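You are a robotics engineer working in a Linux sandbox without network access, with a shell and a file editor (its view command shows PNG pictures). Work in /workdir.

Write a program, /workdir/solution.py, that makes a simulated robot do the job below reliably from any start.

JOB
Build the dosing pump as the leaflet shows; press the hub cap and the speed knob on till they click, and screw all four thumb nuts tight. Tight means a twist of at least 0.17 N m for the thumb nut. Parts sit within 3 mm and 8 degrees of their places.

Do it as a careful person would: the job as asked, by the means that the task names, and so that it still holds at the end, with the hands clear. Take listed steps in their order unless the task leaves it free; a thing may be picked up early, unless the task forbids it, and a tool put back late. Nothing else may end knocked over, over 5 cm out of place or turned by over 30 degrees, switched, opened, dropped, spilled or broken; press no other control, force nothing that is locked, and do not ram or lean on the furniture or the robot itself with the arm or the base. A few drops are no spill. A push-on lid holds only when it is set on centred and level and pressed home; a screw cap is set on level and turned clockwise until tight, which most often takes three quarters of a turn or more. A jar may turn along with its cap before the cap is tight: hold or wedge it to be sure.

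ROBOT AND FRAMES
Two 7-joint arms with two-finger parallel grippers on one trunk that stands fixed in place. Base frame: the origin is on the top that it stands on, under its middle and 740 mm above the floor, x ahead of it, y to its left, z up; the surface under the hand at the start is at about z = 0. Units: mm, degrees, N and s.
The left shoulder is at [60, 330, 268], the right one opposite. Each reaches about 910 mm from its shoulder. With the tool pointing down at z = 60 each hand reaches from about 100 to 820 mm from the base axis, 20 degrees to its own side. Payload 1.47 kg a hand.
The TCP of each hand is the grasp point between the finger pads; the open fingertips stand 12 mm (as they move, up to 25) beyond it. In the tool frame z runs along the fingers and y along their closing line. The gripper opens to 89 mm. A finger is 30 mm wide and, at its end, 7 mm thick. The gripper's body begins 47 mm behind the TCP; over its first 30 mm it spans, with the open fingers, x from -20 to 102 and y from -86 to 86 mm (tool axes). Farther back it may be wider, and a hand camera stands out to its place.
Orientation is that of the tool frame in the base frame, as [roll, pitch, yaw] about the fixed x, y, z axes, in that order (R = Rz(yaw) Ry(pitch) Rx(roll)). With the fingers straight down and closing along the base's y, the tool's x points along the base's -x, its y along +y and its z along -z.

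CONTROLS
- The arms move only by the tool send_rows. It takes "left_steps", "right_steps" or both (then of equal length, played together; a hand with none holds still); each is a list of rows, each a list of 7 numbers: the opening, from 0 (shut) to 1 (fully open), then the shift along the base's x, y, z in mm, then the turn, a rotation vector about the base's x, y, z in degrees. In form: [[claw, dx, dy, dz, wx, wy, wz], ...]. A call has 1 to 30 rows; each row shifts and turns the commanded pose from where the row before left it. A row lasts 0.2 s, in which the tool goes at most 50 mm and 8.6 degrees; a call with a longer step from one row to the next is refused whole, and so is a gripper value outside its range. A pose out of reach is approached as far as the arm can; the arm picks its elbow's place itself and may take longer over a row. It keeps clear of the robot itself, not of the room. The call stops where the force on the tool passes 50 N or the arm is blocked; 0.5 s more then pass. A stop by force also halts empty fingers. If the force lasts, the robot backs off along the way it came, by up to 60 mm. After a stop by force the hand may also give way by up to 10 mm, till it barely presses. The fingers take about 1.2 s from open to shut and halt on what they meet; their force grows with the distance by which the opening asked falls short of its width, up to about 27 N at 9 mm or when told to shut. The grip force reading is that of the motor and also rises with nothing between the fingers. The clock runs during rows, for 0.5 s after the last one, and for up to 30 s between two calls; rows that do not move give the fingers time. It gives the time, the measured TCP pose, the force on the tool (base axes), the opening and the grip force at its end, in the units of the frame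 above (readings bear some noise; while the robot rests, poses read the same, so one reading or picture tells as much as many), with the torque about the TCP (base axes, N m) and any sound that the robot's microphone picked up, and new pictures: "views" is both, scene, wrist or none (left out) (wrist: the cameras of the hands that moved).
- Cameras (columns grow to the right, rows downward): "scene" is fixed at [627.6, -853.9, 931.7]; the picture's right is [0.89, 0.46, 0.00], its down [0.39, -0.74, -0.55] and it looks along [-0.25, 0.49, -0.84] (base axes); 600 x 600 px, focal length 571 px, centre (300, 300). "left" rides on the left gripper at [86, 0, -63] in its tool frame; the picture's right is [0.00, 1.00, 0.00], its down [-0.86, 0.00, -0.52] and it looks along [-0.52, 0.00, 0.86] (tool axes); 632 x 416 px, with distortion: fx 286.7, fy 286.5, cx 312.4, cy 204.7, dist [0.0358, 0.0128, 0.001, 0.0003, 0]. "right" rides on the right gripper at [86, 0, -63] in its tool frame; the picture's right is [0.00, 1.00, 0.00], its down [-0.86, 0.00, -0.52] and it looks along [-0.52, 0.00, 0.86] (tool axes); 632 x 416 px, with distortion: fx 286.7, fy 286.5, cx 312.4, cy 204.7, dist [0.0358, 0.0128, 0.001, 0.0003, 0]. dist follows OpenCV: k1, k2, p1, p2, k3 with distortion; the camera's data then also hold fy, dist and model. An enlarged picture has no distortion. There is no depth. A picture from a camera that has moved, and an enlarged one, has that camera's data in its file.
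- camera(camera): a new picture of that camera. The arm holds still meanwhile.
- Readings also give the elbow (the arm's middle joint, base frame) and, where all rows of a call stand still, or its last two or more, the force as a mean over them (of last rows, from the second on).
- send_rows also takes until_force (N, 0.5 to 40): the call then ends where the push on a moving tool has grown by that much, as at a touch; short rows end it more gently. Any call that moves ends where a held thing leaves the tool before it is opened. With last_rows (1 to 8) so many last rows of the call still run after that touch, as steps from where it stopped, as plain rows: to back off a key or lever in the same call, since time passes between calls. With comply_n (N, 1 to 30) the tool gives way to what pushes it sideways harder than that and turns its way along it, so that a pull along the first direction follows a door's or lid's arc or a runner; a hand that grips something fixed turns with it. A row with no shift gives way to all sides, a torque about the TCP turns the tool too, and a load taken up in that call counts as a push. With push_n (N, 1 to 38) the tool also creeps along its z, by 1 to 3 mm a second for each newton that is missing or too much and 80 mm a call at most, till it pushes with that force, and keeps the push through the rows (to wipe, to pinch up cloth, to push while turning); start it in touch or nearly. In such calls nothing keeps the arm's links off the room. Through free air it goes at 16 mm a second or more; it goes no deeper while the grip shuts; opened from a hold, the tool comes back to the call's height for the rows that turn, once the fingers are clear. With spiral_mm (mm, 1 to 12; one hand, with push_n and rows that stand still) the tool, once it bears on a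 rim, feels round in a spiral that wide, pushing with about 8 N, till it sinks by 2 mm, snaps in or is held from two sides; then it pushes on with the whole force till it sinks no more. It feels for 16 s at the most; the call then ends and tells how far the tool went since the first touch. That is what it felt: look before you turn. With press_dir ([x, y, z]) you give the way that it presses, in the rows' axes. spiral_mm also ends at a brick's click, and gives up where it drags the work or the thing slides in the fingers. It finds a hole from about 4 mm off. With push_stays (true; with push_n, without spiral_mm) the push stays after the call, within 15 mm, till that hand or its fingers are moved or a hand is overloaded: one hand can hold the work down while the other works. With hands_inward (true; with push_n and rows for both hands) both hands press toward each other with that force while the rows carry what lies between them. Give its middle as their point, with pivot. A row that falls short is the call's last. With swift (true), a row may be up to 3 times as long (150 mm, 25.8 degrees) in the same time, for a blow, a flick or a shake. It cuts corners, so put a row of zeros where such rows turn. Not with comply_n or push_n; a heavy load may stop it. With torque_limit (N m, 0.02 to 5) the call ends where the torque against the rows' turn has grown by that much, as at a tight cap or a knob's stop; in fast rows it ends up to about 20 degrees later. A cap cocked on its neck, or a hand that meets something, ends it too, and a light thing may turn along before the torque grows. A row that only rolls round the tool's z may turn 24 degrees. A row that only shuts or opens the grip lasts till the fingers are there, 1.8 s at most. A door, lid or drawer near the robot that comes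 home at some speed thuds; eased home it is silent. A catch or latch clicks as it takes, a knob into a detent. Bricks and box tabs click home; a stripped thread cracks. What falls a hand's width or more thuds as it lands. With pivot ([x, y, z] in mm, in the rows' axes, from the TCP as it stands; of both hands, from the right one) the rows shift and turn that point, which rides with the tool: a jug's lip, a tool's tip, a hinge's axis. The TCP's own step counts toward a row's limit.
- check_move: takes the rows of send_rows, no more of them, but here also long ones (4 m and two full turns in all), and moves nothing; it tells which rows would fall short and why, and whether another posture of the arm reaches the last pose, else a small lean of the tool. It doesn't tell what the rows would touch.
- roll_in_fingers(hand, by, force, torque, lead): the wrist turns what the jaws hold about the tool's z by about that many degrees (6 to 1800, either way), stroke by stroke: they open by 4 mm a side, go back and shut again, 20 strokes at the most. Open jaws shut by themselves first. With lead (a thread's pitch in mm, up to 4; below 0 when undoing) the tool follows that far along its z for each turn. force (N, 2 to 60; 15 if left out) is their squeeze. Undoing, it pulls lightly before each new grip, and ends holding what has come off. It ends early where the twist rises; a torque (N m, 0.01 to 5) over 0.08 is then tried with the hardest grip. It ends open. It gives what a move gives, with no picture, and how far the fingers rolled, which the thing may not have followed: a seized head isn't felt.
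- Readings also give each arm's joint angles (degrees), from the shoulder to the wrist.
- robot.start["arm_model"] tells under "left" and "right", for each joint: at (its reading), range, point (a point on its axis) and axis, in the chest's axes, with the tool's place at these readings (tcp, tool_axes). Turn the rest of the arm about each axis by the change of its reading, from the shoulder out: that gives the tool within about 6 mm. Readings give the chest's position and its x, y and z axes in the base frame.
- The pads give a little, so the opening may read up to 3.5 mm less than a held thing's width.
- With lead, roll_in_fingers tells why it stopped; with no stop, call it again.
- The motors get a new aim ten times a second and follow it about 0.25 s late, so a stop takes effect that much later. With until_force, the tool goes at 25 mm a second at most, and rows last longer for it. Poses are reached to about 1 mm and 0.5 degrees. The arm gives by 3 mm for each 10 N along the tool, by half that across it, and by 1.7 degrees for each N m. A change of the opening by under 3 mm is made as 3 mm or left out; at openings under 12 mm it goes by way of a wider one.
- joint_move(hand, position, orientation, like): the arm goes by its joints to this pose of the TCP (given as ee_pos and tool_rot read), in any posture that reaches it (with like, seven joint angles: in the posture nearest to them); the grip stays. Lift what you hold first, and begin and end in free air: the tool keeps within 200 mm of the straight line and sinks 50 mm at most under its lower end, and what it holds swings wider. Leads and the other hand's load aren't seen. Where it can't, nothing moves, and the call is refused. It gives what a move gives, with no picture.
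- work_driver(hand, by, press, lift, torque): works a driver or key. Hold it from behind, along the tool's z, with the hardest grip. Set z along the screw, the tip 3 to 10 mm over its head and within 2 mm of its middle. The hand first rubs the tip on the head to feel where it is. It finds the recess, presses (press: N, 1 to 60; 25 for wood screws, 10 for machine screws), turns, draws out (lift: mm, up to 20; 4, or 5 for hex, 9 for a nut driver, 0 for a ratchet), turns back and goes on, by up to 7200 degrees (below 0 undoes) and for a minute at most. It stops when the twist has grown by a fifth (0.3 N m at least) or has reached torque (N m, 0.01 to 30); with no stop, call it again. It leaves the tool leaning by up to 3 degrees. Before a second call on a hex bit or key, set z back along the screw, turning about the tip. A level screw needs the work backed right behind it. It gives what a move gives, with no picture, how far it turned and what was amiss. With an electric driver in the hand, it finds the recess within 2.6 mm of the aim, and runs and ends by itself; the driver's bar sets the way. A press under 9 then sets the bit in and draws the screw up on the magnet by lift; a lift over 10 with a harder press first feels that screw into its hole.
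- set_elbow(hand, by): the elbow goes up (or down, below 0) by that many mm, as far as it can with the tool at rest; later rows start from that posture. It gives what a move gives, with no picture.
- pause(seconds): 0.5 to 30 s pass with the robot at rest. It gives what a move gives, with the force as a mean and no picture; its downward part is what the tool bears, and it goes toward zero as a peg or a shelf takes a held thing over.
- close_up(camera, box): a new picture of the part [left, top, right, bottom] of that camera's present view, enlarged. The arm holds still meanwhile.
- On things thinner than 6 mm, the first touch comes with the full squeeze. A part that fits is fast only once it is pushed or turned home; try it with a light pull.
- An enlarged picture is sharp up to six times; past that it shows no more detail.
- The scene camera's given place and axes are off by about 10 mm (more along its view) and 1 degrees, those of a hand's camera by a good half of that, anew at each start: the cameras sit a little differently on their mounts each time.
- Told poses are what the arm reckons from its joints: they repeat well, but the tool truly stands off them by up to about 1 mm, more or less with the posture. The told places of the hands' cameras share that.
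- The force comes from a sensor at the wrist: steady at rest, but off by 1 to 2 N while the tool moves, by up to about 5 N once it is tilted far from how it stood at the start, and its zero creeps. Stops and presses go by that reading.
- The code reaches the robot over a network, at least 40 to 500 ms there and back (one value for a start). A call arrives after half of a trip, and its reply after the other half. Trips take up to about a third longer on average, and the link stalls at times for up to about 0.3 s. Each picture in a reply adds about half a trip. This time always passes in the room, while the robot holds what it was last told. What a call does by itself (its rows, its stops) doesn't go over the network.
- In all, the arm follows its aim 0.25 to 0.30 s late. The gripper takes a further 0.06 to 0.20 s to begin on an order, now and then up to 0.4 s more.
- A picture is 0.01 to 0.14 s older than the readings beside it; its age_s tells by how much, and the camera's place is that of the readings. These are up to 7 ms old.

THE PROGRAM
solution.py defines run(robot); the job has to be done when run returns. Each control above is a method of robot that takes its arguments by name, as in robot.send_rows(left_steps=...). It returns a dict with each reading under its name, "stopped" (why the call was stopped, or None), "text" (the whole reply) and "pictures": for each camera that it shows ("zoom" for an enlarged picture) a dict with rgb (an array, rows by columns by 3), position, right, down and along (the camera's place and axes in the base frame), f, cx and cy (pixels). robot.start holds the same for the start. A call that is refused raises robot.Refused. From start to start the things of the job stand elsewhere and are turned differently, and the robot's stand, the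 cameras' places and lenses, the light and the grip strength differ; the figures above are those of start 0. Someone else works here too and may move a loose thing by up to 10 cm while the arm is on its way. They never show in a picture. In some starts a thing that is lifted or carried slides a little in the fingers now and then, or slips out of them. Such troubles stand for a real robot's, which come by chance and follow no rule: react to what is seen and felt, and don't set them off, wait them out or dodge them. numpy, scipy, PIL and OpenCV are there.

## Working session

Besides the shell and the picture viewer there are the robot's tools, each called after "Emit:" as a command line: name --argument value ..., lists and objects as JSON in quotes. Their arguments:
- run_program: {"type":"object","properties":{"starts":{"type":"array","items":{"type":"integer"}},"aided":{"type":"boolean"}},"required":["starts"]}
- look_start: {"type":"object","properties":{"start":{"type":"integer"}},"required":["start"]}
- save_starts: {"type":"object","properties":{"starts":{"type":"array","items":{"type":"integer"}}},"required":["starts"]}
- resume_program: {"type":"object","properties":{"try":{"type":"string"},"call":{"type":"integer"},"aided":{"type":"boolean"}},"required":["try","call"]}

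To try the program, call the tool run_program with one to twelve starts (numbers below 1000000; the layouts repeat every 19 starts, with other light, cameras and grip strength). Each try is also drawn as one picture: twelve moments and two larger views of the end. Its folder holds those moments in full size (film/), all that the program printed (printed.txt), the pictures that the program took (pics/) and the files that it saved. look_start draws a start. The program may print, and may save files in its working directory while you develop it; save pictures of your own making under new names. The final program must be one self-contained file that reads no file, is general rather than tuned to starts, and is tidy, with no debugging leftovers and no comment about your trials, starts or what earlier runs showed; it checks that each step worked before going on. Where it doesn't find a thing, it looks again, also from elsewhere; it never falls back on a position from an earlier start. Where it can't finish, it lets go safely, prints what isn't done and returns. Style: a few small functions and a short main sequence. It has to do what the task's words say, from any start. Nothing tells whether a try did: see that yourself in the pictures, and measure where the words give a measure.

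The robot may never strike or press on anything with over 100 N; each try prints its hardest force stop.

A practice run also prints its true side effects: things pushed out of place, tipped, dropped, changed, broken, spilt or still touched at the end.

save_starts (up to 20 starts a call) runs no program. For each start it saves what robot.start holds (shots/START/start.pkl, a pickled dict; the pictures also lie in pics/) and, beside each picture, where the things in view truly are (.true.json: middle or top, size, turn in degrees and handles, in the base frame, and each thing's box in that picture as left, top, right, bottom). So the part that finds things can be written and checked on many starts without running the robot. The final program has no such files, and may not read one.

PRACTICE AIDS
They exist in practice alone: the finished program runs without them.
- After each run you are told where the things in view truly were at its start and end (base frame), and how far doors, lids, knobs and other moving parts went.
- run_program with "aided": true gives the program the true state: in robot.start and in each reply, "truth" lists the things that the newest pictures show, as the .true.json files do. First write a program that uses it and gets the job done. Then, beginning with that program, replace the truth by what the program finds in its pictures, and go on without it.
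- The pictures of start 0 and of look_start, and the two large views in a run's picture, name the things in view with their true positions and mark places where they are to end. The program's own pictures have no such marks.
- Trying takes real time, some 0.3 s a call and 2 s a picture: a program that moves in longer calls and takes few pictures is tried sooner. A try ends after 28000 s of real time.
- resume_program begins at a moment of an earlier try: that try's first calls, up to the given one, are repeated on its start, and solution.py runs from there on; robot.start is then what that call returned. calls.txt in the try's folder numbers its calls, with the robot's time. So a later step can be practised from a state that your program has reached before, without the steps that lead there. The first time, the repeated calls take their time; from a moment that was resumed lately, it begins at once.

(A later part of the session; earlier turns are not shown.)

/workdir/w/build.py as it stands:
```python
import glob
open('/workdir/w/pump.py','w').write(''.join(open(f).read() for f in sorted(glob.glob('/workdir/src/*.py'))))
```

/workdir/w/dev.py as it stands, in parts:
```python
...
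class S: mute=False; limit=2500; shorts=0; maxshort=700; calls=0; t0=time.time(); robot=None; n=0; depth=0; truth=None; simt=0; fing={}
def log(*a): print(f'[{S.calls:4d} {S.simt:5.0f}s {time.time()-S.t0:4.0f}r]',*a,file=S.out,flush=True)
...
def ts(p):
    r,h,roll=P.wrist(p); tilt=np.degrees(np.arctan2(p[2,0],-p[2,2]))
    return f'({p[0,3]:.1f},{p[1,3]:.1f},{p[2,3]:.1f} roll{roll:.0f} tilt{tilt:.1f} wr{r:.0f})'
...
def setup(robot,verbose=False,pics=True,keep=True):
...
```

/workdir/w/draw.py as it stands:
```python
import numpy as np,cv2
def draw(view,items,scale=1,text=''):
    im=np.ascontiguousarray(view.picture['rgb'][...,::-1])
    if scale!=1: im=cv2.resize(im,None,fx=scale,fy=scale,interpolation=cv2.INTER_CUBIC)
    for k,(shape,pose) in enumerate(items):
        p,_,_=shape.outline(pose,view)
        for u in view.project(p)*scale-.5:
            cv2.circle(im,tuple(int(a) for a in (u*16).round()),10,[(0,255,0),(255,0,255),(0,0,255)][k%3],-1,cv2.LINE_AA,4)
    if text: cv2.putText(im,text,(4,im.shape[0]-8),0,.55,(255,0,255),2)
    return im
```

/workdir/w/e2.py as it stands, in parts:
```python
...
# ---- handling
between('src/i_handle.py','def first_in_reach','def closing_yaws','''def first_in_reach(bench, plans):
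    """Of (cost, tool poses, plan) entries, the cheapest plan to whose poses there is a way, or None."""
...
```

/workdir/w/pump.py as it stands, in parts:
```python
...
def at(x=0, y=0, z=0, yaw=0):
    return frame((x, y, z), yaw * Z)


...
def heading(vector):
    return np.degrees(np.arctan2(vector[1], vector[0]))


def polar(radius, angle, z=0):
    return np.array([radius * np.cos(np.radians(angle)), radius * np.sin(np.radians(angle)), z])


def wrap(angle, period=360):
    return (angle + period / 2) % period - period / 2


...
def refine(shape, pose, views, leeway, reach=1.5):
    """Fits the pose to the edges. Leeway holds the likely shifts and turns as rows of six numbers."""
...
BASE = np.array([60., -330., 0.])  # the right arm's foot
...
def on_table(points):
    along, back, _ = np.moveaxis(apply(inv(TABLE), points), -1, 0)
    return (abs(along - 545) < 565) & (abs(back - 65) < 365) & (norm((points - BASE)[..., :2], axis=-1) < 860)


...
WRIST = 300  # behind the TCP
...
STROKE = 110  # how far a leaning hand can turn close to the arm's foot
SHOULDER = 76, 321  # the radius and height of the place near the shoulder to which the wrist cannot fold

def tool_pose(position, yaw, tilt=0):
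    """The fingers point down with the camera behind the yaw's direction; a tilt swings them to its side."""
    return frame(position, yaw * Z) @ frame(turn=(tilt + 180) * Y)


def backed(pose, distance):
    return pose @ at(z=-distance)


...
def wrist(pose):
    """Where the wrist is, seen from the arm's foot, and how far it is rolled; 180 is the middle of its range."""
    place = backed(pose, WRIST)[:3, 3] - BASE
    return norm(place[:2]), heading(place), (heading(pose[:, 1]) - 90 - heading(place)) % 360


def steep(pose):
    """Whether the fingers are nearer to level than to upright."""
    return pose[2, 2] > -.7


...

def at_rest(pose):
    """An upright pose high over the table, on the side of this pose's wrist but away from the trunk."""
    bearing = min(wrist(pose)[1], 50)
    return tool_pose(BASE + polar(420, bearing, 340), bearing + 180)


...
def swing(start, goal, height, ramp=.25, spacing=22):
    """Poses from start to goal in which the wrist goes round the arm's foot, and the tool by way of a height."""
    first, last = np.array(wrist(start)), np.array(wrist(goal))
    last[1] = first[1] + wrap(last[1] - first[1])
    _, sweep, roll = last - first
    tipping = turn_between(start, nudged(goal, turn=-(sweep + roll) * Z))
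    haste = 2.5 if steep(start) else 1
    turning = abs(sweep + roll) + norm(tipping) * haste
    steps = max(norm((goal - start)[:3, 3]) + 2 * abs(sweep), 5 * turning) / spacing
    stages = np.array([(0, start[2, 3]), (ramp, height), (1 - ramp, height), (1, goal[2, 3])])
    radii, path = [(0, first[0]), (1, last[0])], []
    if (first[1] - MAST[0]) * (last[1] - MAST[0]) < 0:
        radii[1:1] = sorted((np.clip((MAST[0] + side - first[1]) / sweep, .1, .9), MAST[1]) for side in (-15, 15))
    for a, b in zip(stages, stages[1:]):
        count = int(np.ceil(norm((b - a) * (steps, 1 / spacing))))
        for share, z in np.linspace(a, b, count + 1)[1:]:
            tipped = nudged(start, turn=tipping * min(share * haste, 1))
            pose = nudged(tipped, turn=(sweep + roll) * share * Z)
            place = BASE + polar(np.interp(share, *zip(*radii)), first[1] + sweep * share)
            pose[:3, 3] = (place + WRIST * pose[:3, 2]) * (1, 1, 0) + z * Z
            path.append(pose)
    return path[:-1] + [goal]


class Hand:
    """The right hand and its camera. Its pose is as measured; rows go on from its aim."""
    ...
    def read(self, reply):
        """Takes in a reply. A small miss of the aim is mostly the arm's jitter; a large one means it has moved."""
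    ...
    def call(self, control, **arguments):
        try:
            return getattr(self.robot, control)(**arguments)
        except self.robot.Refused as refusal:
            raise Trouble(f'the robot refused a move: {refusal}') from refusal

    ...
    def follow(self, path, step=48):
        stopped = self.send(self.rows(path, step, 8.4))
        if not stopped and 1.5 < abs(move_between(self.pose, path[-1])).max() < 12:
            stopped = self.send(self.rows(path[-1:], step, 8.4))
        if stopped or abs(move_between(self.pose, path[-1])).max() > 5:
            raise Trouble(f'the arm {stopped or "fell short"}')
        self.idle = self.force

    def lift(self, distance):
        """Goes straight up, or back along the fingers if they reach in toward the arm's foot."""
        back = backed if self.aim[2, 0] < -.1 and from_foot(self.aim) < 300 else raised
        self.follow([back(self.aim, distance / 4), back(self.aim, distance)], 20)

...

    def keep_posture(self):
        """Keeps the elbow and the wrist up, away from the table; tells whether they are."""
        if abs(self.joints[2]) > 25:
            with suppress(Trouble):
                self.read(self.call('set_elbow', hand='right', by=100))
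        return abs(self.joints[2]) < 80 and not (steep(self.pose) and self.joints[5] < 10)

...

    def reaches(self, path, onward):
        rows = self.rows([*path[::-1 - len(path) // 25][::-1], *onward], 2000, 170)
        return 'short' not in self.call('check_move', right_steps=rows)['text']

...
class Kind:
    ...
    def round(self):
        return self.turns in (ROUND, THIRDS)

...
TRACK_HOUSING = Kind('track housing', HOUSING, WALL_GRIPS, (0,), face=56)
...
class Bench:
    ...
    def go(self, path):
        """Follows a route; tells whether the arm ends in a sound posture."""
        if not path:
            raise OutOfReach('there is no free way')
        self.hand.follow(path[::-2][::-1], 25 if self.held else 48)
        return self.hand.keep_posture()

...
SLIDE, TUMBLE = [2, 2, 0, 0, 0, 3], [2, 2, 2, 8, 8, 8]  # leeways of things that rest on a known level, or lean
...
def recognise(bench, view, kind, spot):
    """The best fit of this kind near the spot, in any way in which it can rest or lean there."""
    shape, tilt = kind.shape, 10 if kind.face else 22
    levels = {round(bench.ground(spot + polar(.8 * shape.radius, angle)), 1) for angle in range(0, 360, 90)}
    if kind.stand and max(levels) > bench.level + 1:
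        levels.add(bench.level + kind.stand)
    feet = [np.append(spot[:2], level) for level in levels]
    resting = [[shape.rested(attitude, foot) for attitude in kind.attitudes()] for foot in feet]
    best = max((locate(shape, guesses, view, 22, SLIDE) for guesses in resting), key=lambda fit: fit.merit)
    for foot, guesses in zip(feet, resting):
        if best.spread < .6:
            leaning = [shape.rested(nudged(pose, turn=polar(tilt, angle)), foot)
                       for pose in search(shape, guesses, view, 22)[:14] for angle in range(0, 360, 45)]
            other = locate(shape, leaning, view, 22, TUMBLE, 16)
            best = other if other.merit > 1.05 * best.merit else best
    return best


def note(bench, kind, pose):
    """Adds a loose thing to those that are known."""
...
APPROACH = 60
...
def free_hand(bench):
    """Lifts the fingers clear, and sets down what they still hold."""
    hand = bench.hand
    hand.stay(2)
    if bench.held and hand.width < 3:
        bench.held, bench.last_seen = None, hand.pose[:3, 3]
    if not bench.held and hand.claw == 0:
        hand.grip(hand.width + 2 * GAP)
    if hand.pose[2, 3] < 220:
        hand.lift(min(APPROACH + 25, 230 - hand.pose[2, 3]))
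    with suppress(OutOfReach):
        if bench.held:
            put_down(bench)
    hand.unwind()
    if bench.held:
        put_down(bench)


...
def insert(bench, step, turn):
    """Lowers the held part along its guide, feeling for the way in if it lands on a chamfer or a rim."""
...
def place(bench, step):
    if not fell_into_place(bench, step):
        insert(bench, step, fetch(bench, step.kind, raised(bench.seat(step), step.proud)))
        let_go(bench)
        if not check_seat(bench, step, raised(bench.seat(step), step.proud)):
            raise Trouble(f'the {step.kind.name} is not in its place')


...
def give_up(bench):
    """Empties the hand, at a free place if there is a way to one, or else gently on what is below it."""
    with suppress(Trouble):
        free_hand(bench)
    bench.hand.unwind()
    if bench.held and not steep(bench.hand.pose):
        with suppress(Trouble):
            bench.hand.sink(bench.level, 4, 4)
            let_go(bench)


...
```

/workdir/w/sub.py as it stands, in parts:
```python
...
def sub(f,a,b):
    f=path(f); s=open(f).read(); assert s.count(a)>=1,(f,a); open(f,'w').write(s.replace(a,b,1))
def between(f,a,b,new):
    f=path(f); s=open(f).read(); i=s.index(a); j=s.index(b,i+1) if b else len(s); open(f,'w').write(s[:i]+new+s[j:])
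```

Emit:
resume_program --try "043_start215" --call 276

```text
start 215: the program ran to its end; ended at 527 s after 13 calls; force stops 0; side effects: dp roller is still touched; picture: runs/050_start215/film.png
truly, at the start (base frame, mm): pump motor middle [332.0, -304.0, 69.0], turned -45.0 degrees; thrust washer middle [295.0, -90.0, 22.0], turned -41.0 degrees; drive disc middle [185.0, 4.0, 25.0], turned -41.0 degrees; roller pin middle [140.0, -49.0, 22.0], turned -41.0 degrees; roller middle [114.0, -228.0, 10.0], turned 132.0 degrees; roller pin middle [178.0, -82.0, 22.0], turned -41.0 degrees; roller middle [41.0, -177.0, 10.0], turned -146.0 degrees; roller pin middle [216.0, -114.0, 22.0], turned -41.0 degrees; roller middle [213.0, -306.0, 10.0], turned 35.0 degrees; keeper disc middle [242.0, -45.0, 24.0], turned -41.0 degrees; track housing middle [453.0, -454.0, 28.0], turned 142.0 degrees; inlet fitting middle [799.0, -522.0, 15.0], turned 156.0 degrees; outlet fitting middle [547.0, -319.0, 15.0], turned 77.0 degrees; pump cover middle [616.0, -493.0, 30.0], turned -47.0 degrees; hub cap middle [425.0, -219.0, 7.0], turned 32.0 degrees; thumb nut middle [559.0, -661.0, 20.0], turned -57.0 degrees
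truly, at the end (base frame, mm): pump motor middle [332.0, -304.0, 69.0], turned -45.0 degrees; thrust washer middle [312.0, -282.0, 64.0], turned -56.0 degrees; drive disc middle [312.0, -282.0, 70.0], turned -46.0 degrees; roller pin middle [327.0, -268.0, 87.0], turned -41.0 degrees; roller middle [327.0, -268.0, 85.0], turned 119.0 degrees; roller pin middle [291.0, -277.0, 87.0], turned -116.0 degrees; roller middle [41.0, -177.0, 10.0], turned -146.0 degrees; roller pin middle [317.0, -303.0, 87.0], turned -12.0 degrees; roller middle [425.0, -649.0, 71.0], turned 85.0 degrees; keeper disc middle [242.0, -45.0, 24.0], turned -41.0 degrees; track housing middle [453.0, -454.0, 28.0], turned 142.0 degrees; inlet fitting middle [799.0, -522.0, 15.0], turned 156.0 degrees; outlet fitting middle [547.0, -319.0, 15.0], turned 77.0 degrees; pump cover middle [616.0, -493.0, 30.0], turned -47.0 degrees; hub cap middle [425.0, -219.0, 7.0], turned 32.0 degrees; speed knob middle [247.0, 37.0, 9.0], turned -29.0 degrees
(212.8,-352.4,81.1 roll140 tilt-33.1 wr241) [5.5, -60.5, -68.1, 175.1, -29.2, 66.8, 74.7]
[255. -50. 142.] 94 [  8. -61. -66. 172. -27.  69.  74.]
[284. -50. 145.] 120 [ 14. -60. -65. 165. -24.  74.  73.]
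[315. -49. 148.] 145 [ 20. -58. -64. 157. -22.  78.  70.]
[346. -48. 150.] 170 [ 26. -56. -65. 150. -20.  83.  68.]
[388. -47. 154.] 170 [ 34. -52. -71. 142. -21.  85.  62.]
[430. -47. 158.] 170 [ 44. -49. -78. 133. -22.  87.  57.]
[473. -45. 162.] 169 [ 54. -48. -85. 124. -24.  91.  52.]
[514. -45. 166.] 170 [ 64. -48. -92. 114. -27.  95.  47.]
[558. -44. 170.] 170 [ 74. -50. -98. 104. -29.  99.  42.]
[591. -43. 173.] 145 [  83.  -54. -104.   96.  -34.  101.   38.]
[626. -42. 177.] 119 [  91.  -59. -109.   87.  -38.  103.   33.]
[662. -41. 180.] 91 [ 100.  -64. -114.   76.  -43.  105.   27.]
```

```bash
cd /workdir && cat w/sub.py && python3 - <<'E'
import sys; sys.path.insert(0,'w')
from sub import *
sub('e_hand','''    place = backed(pose, WRIST)[:3, 3] - BASE
    return norm(place[:2]), heading(place), (heading(pose[:, 1]) - 90 - heading(place)) % 360''',
'''    place = backed(pose, WRIST)[:3, 3] - BASE
    bearing = wrap(heading(place) - 45) + 45  # counted so that no swing leads round behind the foot, off the table
    return norm(place[:2]), bearing, (heading(pose[:, 1]) - 90 - bearing) % 360''')
sub('e_hand','''    last[1] = first[1] + wrap(last[1] - first[1])
''','')
sub('e_hand','''def at_rest(pose):
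    """An upright pose high over the table, on the side of this pose's wrist but away from the trunk."""
    bearing = min(wrist(pose)[1], 50)
    return tool_pose(BASE + polar(420, bearing, 340), bearing + 180)''',
'''def at_rest(pose, radius=420):
    """An upright pose high over the table, on the side of this pose's wrist but away from the trunk."""
    bearing = np.clip(wrist(pose)[1], -45, 50)
    return tool_pose(BASE + polar(radius, bearing, 340), bearing + 180)''')
sub('e_hand','''SHOULDER = 76, 321''','''PLUMB = 479  # at rest at this radius the upper arm stands plumb, and the shoulder can turn freely under it
SHOULDER = 76, 321''')
between('e_hand','    def keep_posture(self):','    def reaches(','''    def glide(self, path, step=48):
        """Follows a swing in stages and raises the elbow after each; tells whether the arm ends in a plain posture."""
        path = path[::-2][::-1]
        while path:
            near = sum(abs(wrist(pose)[1] - wrist(path[0])[1]) < 80 for pose in path)
            count = 2 if abs(self.joints[2]) > 40 else near
            self.follow(path[:count], step)
            path = path[count:]
            if abs(self.joints[2]) > 25:
                with suppress(Trouble):
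                    self.read(self.call('set_elbow', hand='right', by=100))
        return abs(self.joints[2]) < 80 and not (steep(self.pose) and self.joints[5] < 10)

    def unwind(self):
        """Goes up and takes a plain posture, in which the wrist can roll far either way."""
        rest = at_rest(self.pose, PLUMB)
        with suppress(Trouble):
            self.lift(max(300 - self.pose[2, 3], 0))
        with suppress(Trouble):
            if self.pose[2, 3] > 180:
                self.glide(swing(self.aim, rest, rest[2, 3]))
        with suppress(Trouble):
            angles = Rotation.from_matrix(rest[:3, :3]).as_euler('xyz', degrees=True)
            self.read(self.call('joint_move', hand='right', position=rest[:3, 3].tolist(), orientation=angles.tolist(),
                                like=[float(wrist(rest)[1]), 0, 0, 98, 0, 82, 0]))
        self.aim = self.pose

''')
sub('g_bench','''        self.hand.follow(path[::-2][::-1], 25 if self.held else 48)
        return self.hand.keep_posture()''','''        return self.hand.glide(path, 25 if self.held else 48)''')
sub('i_handle','''    if hand.pose[2, 3] < 220:
        hand.lift(min(APPROACH + 25, 230 - hand.pose[2, 3]))
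''','''    with suppress(Trouble):
        hand.lift(np.clip(230 - hand.pose[2, 3], 0, APPROACH + 25))
''')
sub('h_find','''            best = other if other.merit > 1.05 * best.merit else best
    return best''','''            best = other if other.merit > 1.05 * best.merit else best
    if kind is TRACK_HOUSING:  # only the slots tell its sides apart
        sides = [refine(shape, best.pose @ at(yaw=yaw), [view], SLIDE) for yaw in range(0, 360, 90)]
        best = max(sides, key=lambda fit: fit.share * fit.length)
    return best''')
E
python3 w/build.py; grep -n "keep_posture" w/*.py src/*.py | grep -v pump_0; sed -n '/def glide/,/def foresee/p' w/pump.py | tail -12
cat > solution.py <<'E'
import sys; sys.path.insert(0,'/workdir/w')
from dev import *
def run(robot):
    st=robot.start
    r=robot.camera(camera='right'); st['pictures']=r['pictures']
    rb=setup(robot,verbose=True); sys.stdout=S.real; S.out=S.real
    h=P.Hand(rb); h.claw=0.
    h.unwind()
    log(ts(h.pose),h.joints)
E
```

```text
def path(f): return '/workdir/'+(f if '/' in f else f'src/{f}.py')
def sub(f,a,b):
    f=path(f); s=open(f).read(); assert s.count(a)>=1,(f,a); open(f,'w').write(s.replace(a,b,1))
def between(f,a,b,new):
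    f=path(f); s=open(f).read(); i=s.index(a); j=s.index(b,i+1) if b else len(s); open(f,'w').write(s[:i]+new+s[j:])
w/e2.py:44:''','''    def keep_posture(self):
w/e2.py:80:        self.hand.keep_posture()
                self.glide(swing(self.aim, rest, rest[2, 3]))
        with suppress(Trouble):
            angles = Rotation.from_matrix(rest[:3, :3]).as_euler('xyz', degrees=True)
            self.read(self.call('joint_move', hand='right', position=rest[:3, 3].tolist(), orientation=angles.tolist(),
                                like=[float(wrist(rest)[1]), 0, 0, 98, 0, 82, 0]))
        self.aim = self.pose

    def reaches(self, path, onward):
        rows = self.rows([*path[::-1 - len(path) // 25][::-1], *onward], 2000, 170)
        return 'short' not in self.call('check_move', right_steps=rows)['text']

    def foresee(self, pose, screens=()):
```

Emit:
resume_program --try "043_start215" --call 280

```text
start 215: the program ran to its end; ended at 534 s after 9 calls; force stops 0; side effects: dp roller is still touched; picture: runs/051_start215/film.png
truly, at the start (base frame, mm): pump motor middle [332.0, -304.0, 69.0], turned -45.0 degrees; thrust washer middle [295.0, -90.0, 22.0], turned -41.0 degrees; drive disc middle [185.0, 4.0, 25.0], turned -41.0 degrees; roller pin middle [140.0, -49.0, 22.0], turned -41.0 degrees; roller middle [114.0, -228.0, 10.0], turned 132.0 degrees; roller pin middle [178.0, -82.0, 22.0], turned -41.0 degrees; roller middle [41.0, -177.0, 10.0], turned -146.0 degrees; roller pin middle [216.0, -114.0, 22.0], turned -41.0 degrees; roller middle [213.0, -306.0, 10.0], turned 35.0 degrees; keeper disc middle [242.0, -45.0, 24.0], turned -41.0 degrees; track housing middle [453.0, -454.0, 28.0], turned 142.0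 degrees; inlet fitting middle [799.0, -522.0, 15.0], turned 156.0 degrees; outlet fitting middle [547.0, -319.0, 15.0], turned 77.0 degrees; pump cover middle [616.0, -493.0, 30.0], turned -47.0 degrees; hub cap middle [425.0, -219.0, 7.0], turned 32.0 degrees; thumb nut middle [559.0, -661.0, 20.0], turned -57.0 degrees
truly, at the end (base frame, mm): pump motor middle [332.0, -304.0, 69.0], turned -45.0 degrees; drive disc middle [312.0, -282.0, 70.0], turned -46.0 degrees; roller pin middle [327.0, -268.0, 87.0], turned -41.0 degrees; roller middle [327.0, -268.0, 85.0], turned 119.0 degrees; roller pin middle [291.0, -277.0, 87.0], turned -116.0 degrees; roller middle [41.0, -177.0, 10.0], turned -146.0 degrees; roller pin middle [317.0, -303.0, 87.0], turned -12.0 degrees; roller middle [421.0, -645.0, 316.0], turned 80.0 degrees; keeper disc middle [242.0, -45.0, 24.0], turned -41.0 degrees; track housing middle [453.0, -454.0, 28.0], turned 142.0 degrees; inlet fitting middle [799.0, -522.0, 15.0], turned 156.0 degrees; outlet fitting middle [547.0, -319.0, 15.0], turned 77.0 degrees; pump cover middle [616.0, -493.0, 30.0], turned -47.0 degrees; hub cap middle [425.0, -219.0, 7.0], turned 32.0 degrees; speed knob middle [247.0, 37.0, 9.0], turned -29.0 degrees; thumb nut middle [559.0, -661.0, 20.0], turned -57.0 degrees
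[   1   523s    3r]   send_rows n=11 {} [ 434.3 -659.   299.7] w 18.0 F [-0.1 -0.4 -0.7] T [ 0.11  0.03 -0.03] J [ 124.  -43. -148.   47.  -16.  127.   10.] 
[   2   524s    4r]   send_rows n=2 {} [ 428.4 -653.5  339. ] w 18.0 F [-0.3 -0.6 -0.6] T [ 0.12  0.   -0.04] J [ 118.  -32. -145.   58.  -14.  120.   10.] 
[   3   525s    5r]   set_elbow n=0 {'hand': 'right', 'by': 100} [ 428.7 -653.9  339. ] w 18.0 F [ 0.3 -0.3 -0.8] T [0.08 0.08 0.01] J [ 126.  -30. -159.   58.   -8.  118.    6.] OOR: row 1
[   4   527s    6r]   send_rows n=2 {} [ 422.1 -647.9  339.7] w 18.0 F [-0.3  0.  -0.1] T [ 0.02 -0.04  0.01] J [ 112.   -9. -150.   87.   -4.   93.    3.] 
[   5   528s    7r]   set_elbow n=0 {'hand': 'right', 'by': 100} [ 422.4 -647.8  339.8] w 18.0 F [ 0.  -0.2 -0.4] T [ 0.04 -0.01  0.  ] J [ 112.  -10. -150.   87.   -4.   93.    3.] OOR: row 1
[   6   529s    8r]   send_rows n=1 {} [ 419.9 -646.   340.4] w 18.0 F [ 0.2 -0.2  0. ] T [0.03 0.04 0.  ] J [ 109.    0. -150.   99.   -0.   81.    0.] 
[   7   530s    9r]   set_elbow n=0 {'hand': 'right', 'by': 100} [ 420.5 -645.3  339.3] w 18.0 F [-0.1 -0.1 -0.4] T [ 0.02 -0.03  0.  ] J [ 109.    0. -150.   99.   -0.   81.    0.] OOR: row 1
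[   8   534s   11r]   joint_move n=0 {'hand': 'right', 'position': [420.51590384270236, -645.3875125563461, 340.0], 'orientation': [180.0, 1.2722218725854067e-14, -41.18017260498519], 'like': [-41.18017260498519, 0, 0, 98, 0, 82, 0]} [ 420.5 -645.4  340.6] w 18.0 F [-0.2 -0.2 -0.5] T [ 0.04 -0.03  0.  ] J [ 109.    0. -150.   98.   -0.   82.    0.] 
[   8   534s   11r] (420.5,-645.4,340.6 roll180 tilt0.1 wr478) [109.0, 0.0, -150.2, 98.5, -0.1, 81.5, 0.1]
```

```bash
cd /workdir && cat > solution.py <<'E'
import sys; sys.path.insert(0,'/workdir/w')
from dev import *
def run(robot):
    st=robot.start
    r=robot.camera(camera='right'); st['pictures']=r['pictures']
    rb=setup(robot,verbose=False); sys.stdout=S.real
    h=P.Hand(rb); h.claw=0.
    rest=P.at_rest(h.pose,479); h.lift(200); h.glide(P.swing(h.aim,rest,340)); b=P.wrist(rest)[1]
    def jm(rest,like):
        angles = P.Rotation.from_matrix(rest[:3, :3]).as_euler('xyz', degrees=True)
        t=S.simt
        try:
            r=h.call('joint_move', hand='right', position=rest[:3, 3].tolist(), orientation=angles.tolist(),like=[float(x) for x in like]); h.read(r); h.aim=h.pose
            print('ok',round(S.simt-t,1),np.round(like),np.round(h.joints),r['stopped'],[l for l in r['text'].split('\n') if not l.startswith(('left_','right_','chest','time'))])
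            return True
        except P.Trouble as e: print('refused',np.round(like),e); return False
    jm(P.at_rest(h.pose,420),[b,-12,0,110,0,80,0])
    if abs(h.joints[2])>60:
        jm(P.at_rest(h.pose,460),[b,-4,0,103,0,81,0])
    if abs(h.joints[2])>60:
        jm(P.at_rest(h.pose,479),[b+90,0,-90,98,0,82,0])
        jm(P.at_rest(h.pose,479),[b+45,0,-45,98,0,82,0])
        jm(P.at_rest(h.pose,420),[b,-12,0,110,0,80,0])
E
```

```text
(no output)
```

Emit:
resume_program --try "043_start215" --call 280

```text
start 215: the program ran to its end; ended at 534 s after 10 calls; force stops 0; side effects: dp roller is still touched; picture: runs/052_start215/film.png
truly, at the start (base frame, mm): pump motor middle [332.0, -304.0, 69.0], turned -45.0 degrees; thrust washer middle [295.0, -90.0, 22.0], turned -41.0 degrees; drive disc middle [185.0, 4.0, 25.0], turned -41.0 degrees; roller pin middle [140.0, -49.0, 22.0], turned -41.0 degrees; roller middle [114.0, -228.0, 10.0], turned 132.0 degrees; roller pin middle [178.0, -82.0, 22.0], turned -41.0 degrees; roller middle [41.0, -177.0, 10.0], turned -146.0 degrees; roller pin middle [216.0, -114.0, 22.0], turned -41.0 degrees; roller middle [213.0, -306.0, 10.0], turned 35.0 degrees; keeper disc middle [242.0, -45.0, 24.0], turned -41.0 degrees; track housing middle [453.0, -454.0, 28.0], turned 142.0 degrees; inlet fitting middle [799.0, -522.0, 15.0], turned 156.0 degrees; outlet fitting middle [547.0, -319.0, 15.0], turned 77.0 degrees; pump cover middle [616.0, -493.0, 30.0], turned -47.0 degrees; hub cap middle [425.0, -219.0, 7.0], turned 32.0 degrees; thumb nut middle [559.0, -661.0, 20.0], turned -57.0 degrees
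truly, at the end (base frame, mm): pump motor middle [332.0, -304.0, 69.0], turned -45.0 degrees; drive disc middle [312.0, -282.0, 70.0], turned -46.0 degrees; roller pin middle [327.0, -268.0, 87.0], turned -41.0 degrees; roller middle [327.0, -268.0, 85.0], turned 119.0 degrees; roller pin middle [291.0, -277.0, 87.0], turned -116.0 degrees; roller middle [41.0, -177.0, 10.0], turned -146.0 degrees; roller pin middle [317.0, -303.0, 87.0], turned -12.0 degrees; roller middle [405.0, -635.0, 315.0], turned 80.0 degrees; keeper disc middle [242.0, -45.0, 24.0], turned -41.0 degrees; track housing middle [453.0, -454.0, 28.0], turned 142.0 degrees; inlet fitting middle [799.0, -522.0, 15.0], turned 156.0 degrees; outlet fitting middle [547.0, -319.0, 15.0], turned 77.0 degrees; pump cover middle [616.0, -493.0, 30.0], turned -47.0 degrees; hub cap middle [425.0, -219.0, 7.0], turned 32.0 degrees; speed knob middle [247.0, 37.0, 9.0], turned -29.0 degrees; thumb nut middle [559.0, -661.0, 20.0], turned -57.0 degrees
refused [-41. -12.   0. 110.   0.  80.   0.] the robot refused a move: it found no way there; nothing moved
ok 4.1 [-41.  -4.   0. 103.   0.  81.   0.] [-35.  -4.  -6. 103.  -0.  81.   0.] None []
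```

```bash
cd /workdir && python3 - <<'E'
import sys; sys.path.insert(0,'w')
from sub import *
sub('e_hand','''        rest = at_rest(self.pose, PLUMB)
''','''        plumb, rest = at_rest(self.pose, PLUMB), at_rest(self.pose, PLUMB - 19)
''')
sub('e_hand','self.glide(swing(self.aim, rest, rest[2, 3]))','self.glide(swing(self.aim, plumb, plumb[2, 3]))')
sub('e_hand','like=[float(wrist(rest)[1]), 0, 0, 98, 0, 82, 0]','like=[float(wrist(rest)[1]), -4, 0, 103, 0, 81, 0]')
E
python3 w/build.py
cat > solution.py <<'E'
import sys; sys.path.insert(0,'/workdir/w')
from dev import *
def run(robot):
    st=robot.start
    r=robot.camera(camera='right'); st['pictures']=r['pictures']
    rb=setup(robot,verbose=True); sys.stdout=S.real; S.out=S.real
    h=P.Hand(rb); h.claw=0.
    rest=P.tool_pose((434.8,-659.2,91.5),-41.2+180,-32.9)
    print(h.glide(P.swing(h.aim,rest,170,.25),25))
    h.unwind()
E
```

```text
(no output)
```

Emit:
resume_program --try "043_start215" --call 276

```text
start 215: the program ran to its end; ended at 528 s after 8 calls; force stops 0; side effects: dp roller is still touched; picture: runs/053_start215/film.png
truly, at the start (base frame, mm): pump motor middle [332.0, -304.0, 69.0], turned -45.0 degrees; thrust washer middle [295.0, -90.0, 22.0], turned -41.0 degrees; drive disc middle [185.0, 4.0, 25.0], turned -41.0 degrees; roller pin middle [140.0, -49.0, 22.0], turned -41.0 degrees; roller middle [114.0, -228.0, 10.0], turned 132.0 degrees; roller pin middle [178.0, -82.0, 22.0], turned -41.0 degrees; roller middle [41.0, -177.0, 10.0], turned -146.0 degrees; roller pin middle [216.0, -114.0, 22.0], turned -41.0 degrees; roller middle [213.0, -306.0, 10.0], turned 35.0 degrees; keeper disc middle [242.0, -45.0, 24.0], turned -41.0 degrees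; track housing middle [453.0, -454.0, 28.0], turned 142.0 degrees; inlet fitting middle [799.0, -522.0, 15.0], turned 156.0 degrees; outlet fitting middle [547.0, -319.0, 15.0], turned 77.0 degrees; pump cover middle [616.0, -493.0, 30.0], turned -47.0 degrees; hub cap middle [425.0, -219.0, 7.0], turned 32.0 degrees; thumb nut middle [559.0, -661.0, 20.0], turned -57.0 degrees
truly, at the end (base frame, mm): pump motor middle [332.0, -304.0, 69.0], turned -45.0 degrees; drive disc middle [312.0, -282.0, 70.0], turned -46.0 degrees; roller pin middle [327.0, -268.0, 87.0], turned -41.0 degrees; roller middle [327.0, -268.0, 85.0], turned 119.0 degrees; roller pin middle [291.0, -277.0, 87.0], turned -116.0 degrees; roller middle [41.0, -177.0, 10.0], turned -146.0 degrees; roller pin middle [317.0, -303.0, 87.0], turned -12.0 degrees; roller middle [406.0, -634.0, 315.0], turned 80.0 degrees; keeper disc middle [242.0, -45.0, 24.0], turned -41.0 degrees; track housing middle [453.0, -454.0, 28.0], turned 142.0 degrees; inlet fitting middle [799.0, -522.0, 15.0], turned 156.0 degrees; outlet fitting middle [547.0, -319.0, 15.0], turned 77.0 degrees; pump cover middle [616.0, -493.0, 30.0], turned -47.0 degrees; hub cap middle [425.0, -219.0, 7.0], turned 32.0 degrees; speed knob middle [247.0, 37.0, 9.0], turned -29.0 degrees; thumb nut middle [559.0, -661.0, 20.0], turned -57.0 degrees
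[   1   514s    3r]   send_rows n=3 {} [ 230.9 -384.4  119.6] w 18.0 F [ 0.1 -0.6 -0.6] T [0.11 0.   0.01] J [ 15. -60. -65. 165. -24.  74.  73.] 
[   2   515s    5r]   set_elbow n=0 {'hand': 'right', 'by': 100} [ 230.6 -384.8  119.6] w 18.0 F [ 0.  -0.4 -0.7] T [0.11 0.01 0.01] J [-11. -37. -35. 166.   4.  69.  46.] 
[   3   520s   12r]   send_rows n=20 {} [ 435.1 -659.4   91.1] w 18.0 F [ 0.1 -0.3 -0.6] T [0.08 0.05 0.  ] J [-18.  47. -34.  78.  20.  94. -14.] 
[   4   521s   15r]   set_elbow n=0 {'hand': 'right', 'by': 100} [ 435.2 -659.6   91.3] w 18.0 F [ 0.1 -0.8 -0.4] T [ 0.15  0.04 -0.03] J [-34.  42. -11.  79.   6.  92.  -5.] OOR: row 1
True
[   5   524s   18r]   send_rows n=11 {} [ 434.8 -658.7  300.3] w 18.0 F [ 0.  -0.5 -0.4] T [ 0.1   0.02 -0.03] J [-36.  41. -12.  47.   6. 125.  -4.] 
[   6   526s   21r]   send_rows n=5 {} [ 419.  -646.5  339.9] w 18.0 F [ 0.   0.  -0.1] T [0. 0. 0.] J [-29.  -0. -13.  99.  -0.  81.  -0.] 
[   7   528s   22r]   joint_move n=0 {'hand': 'right', 'position': [405.16354154106784, -634.0758615721207, 340.0], 'orientation': [180.0, 2.5444437451708134e-14, -41.37881604022814], 'like': [-41.378816040228145, -4, 0, 103, 0, 81, 0]} [ 405.6 -634.5  339.5] w 18.0 F [ 0.1 -0.4 -0.5] T [0.07 0.   0.  ] J [-28.  -4. -12. 103.  -1.  81.   0.]
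```

```bash
cd /workdir && python3 - <<'E'
import sys; sys.path.insert(0,'w')
from sub import *
sub('e_hand',"hand='right', by=100","hand='right', by=200")
sub('j_build',"    if bench.held and not steep(bench.hand.pose):","    if bench.held and on_table(bench.hand.pose[:3, 3]) and not steep(bench.hand.pose):")
E
python3 w/build.py && python3 w/full.py quick
```

```text
(no output)
```

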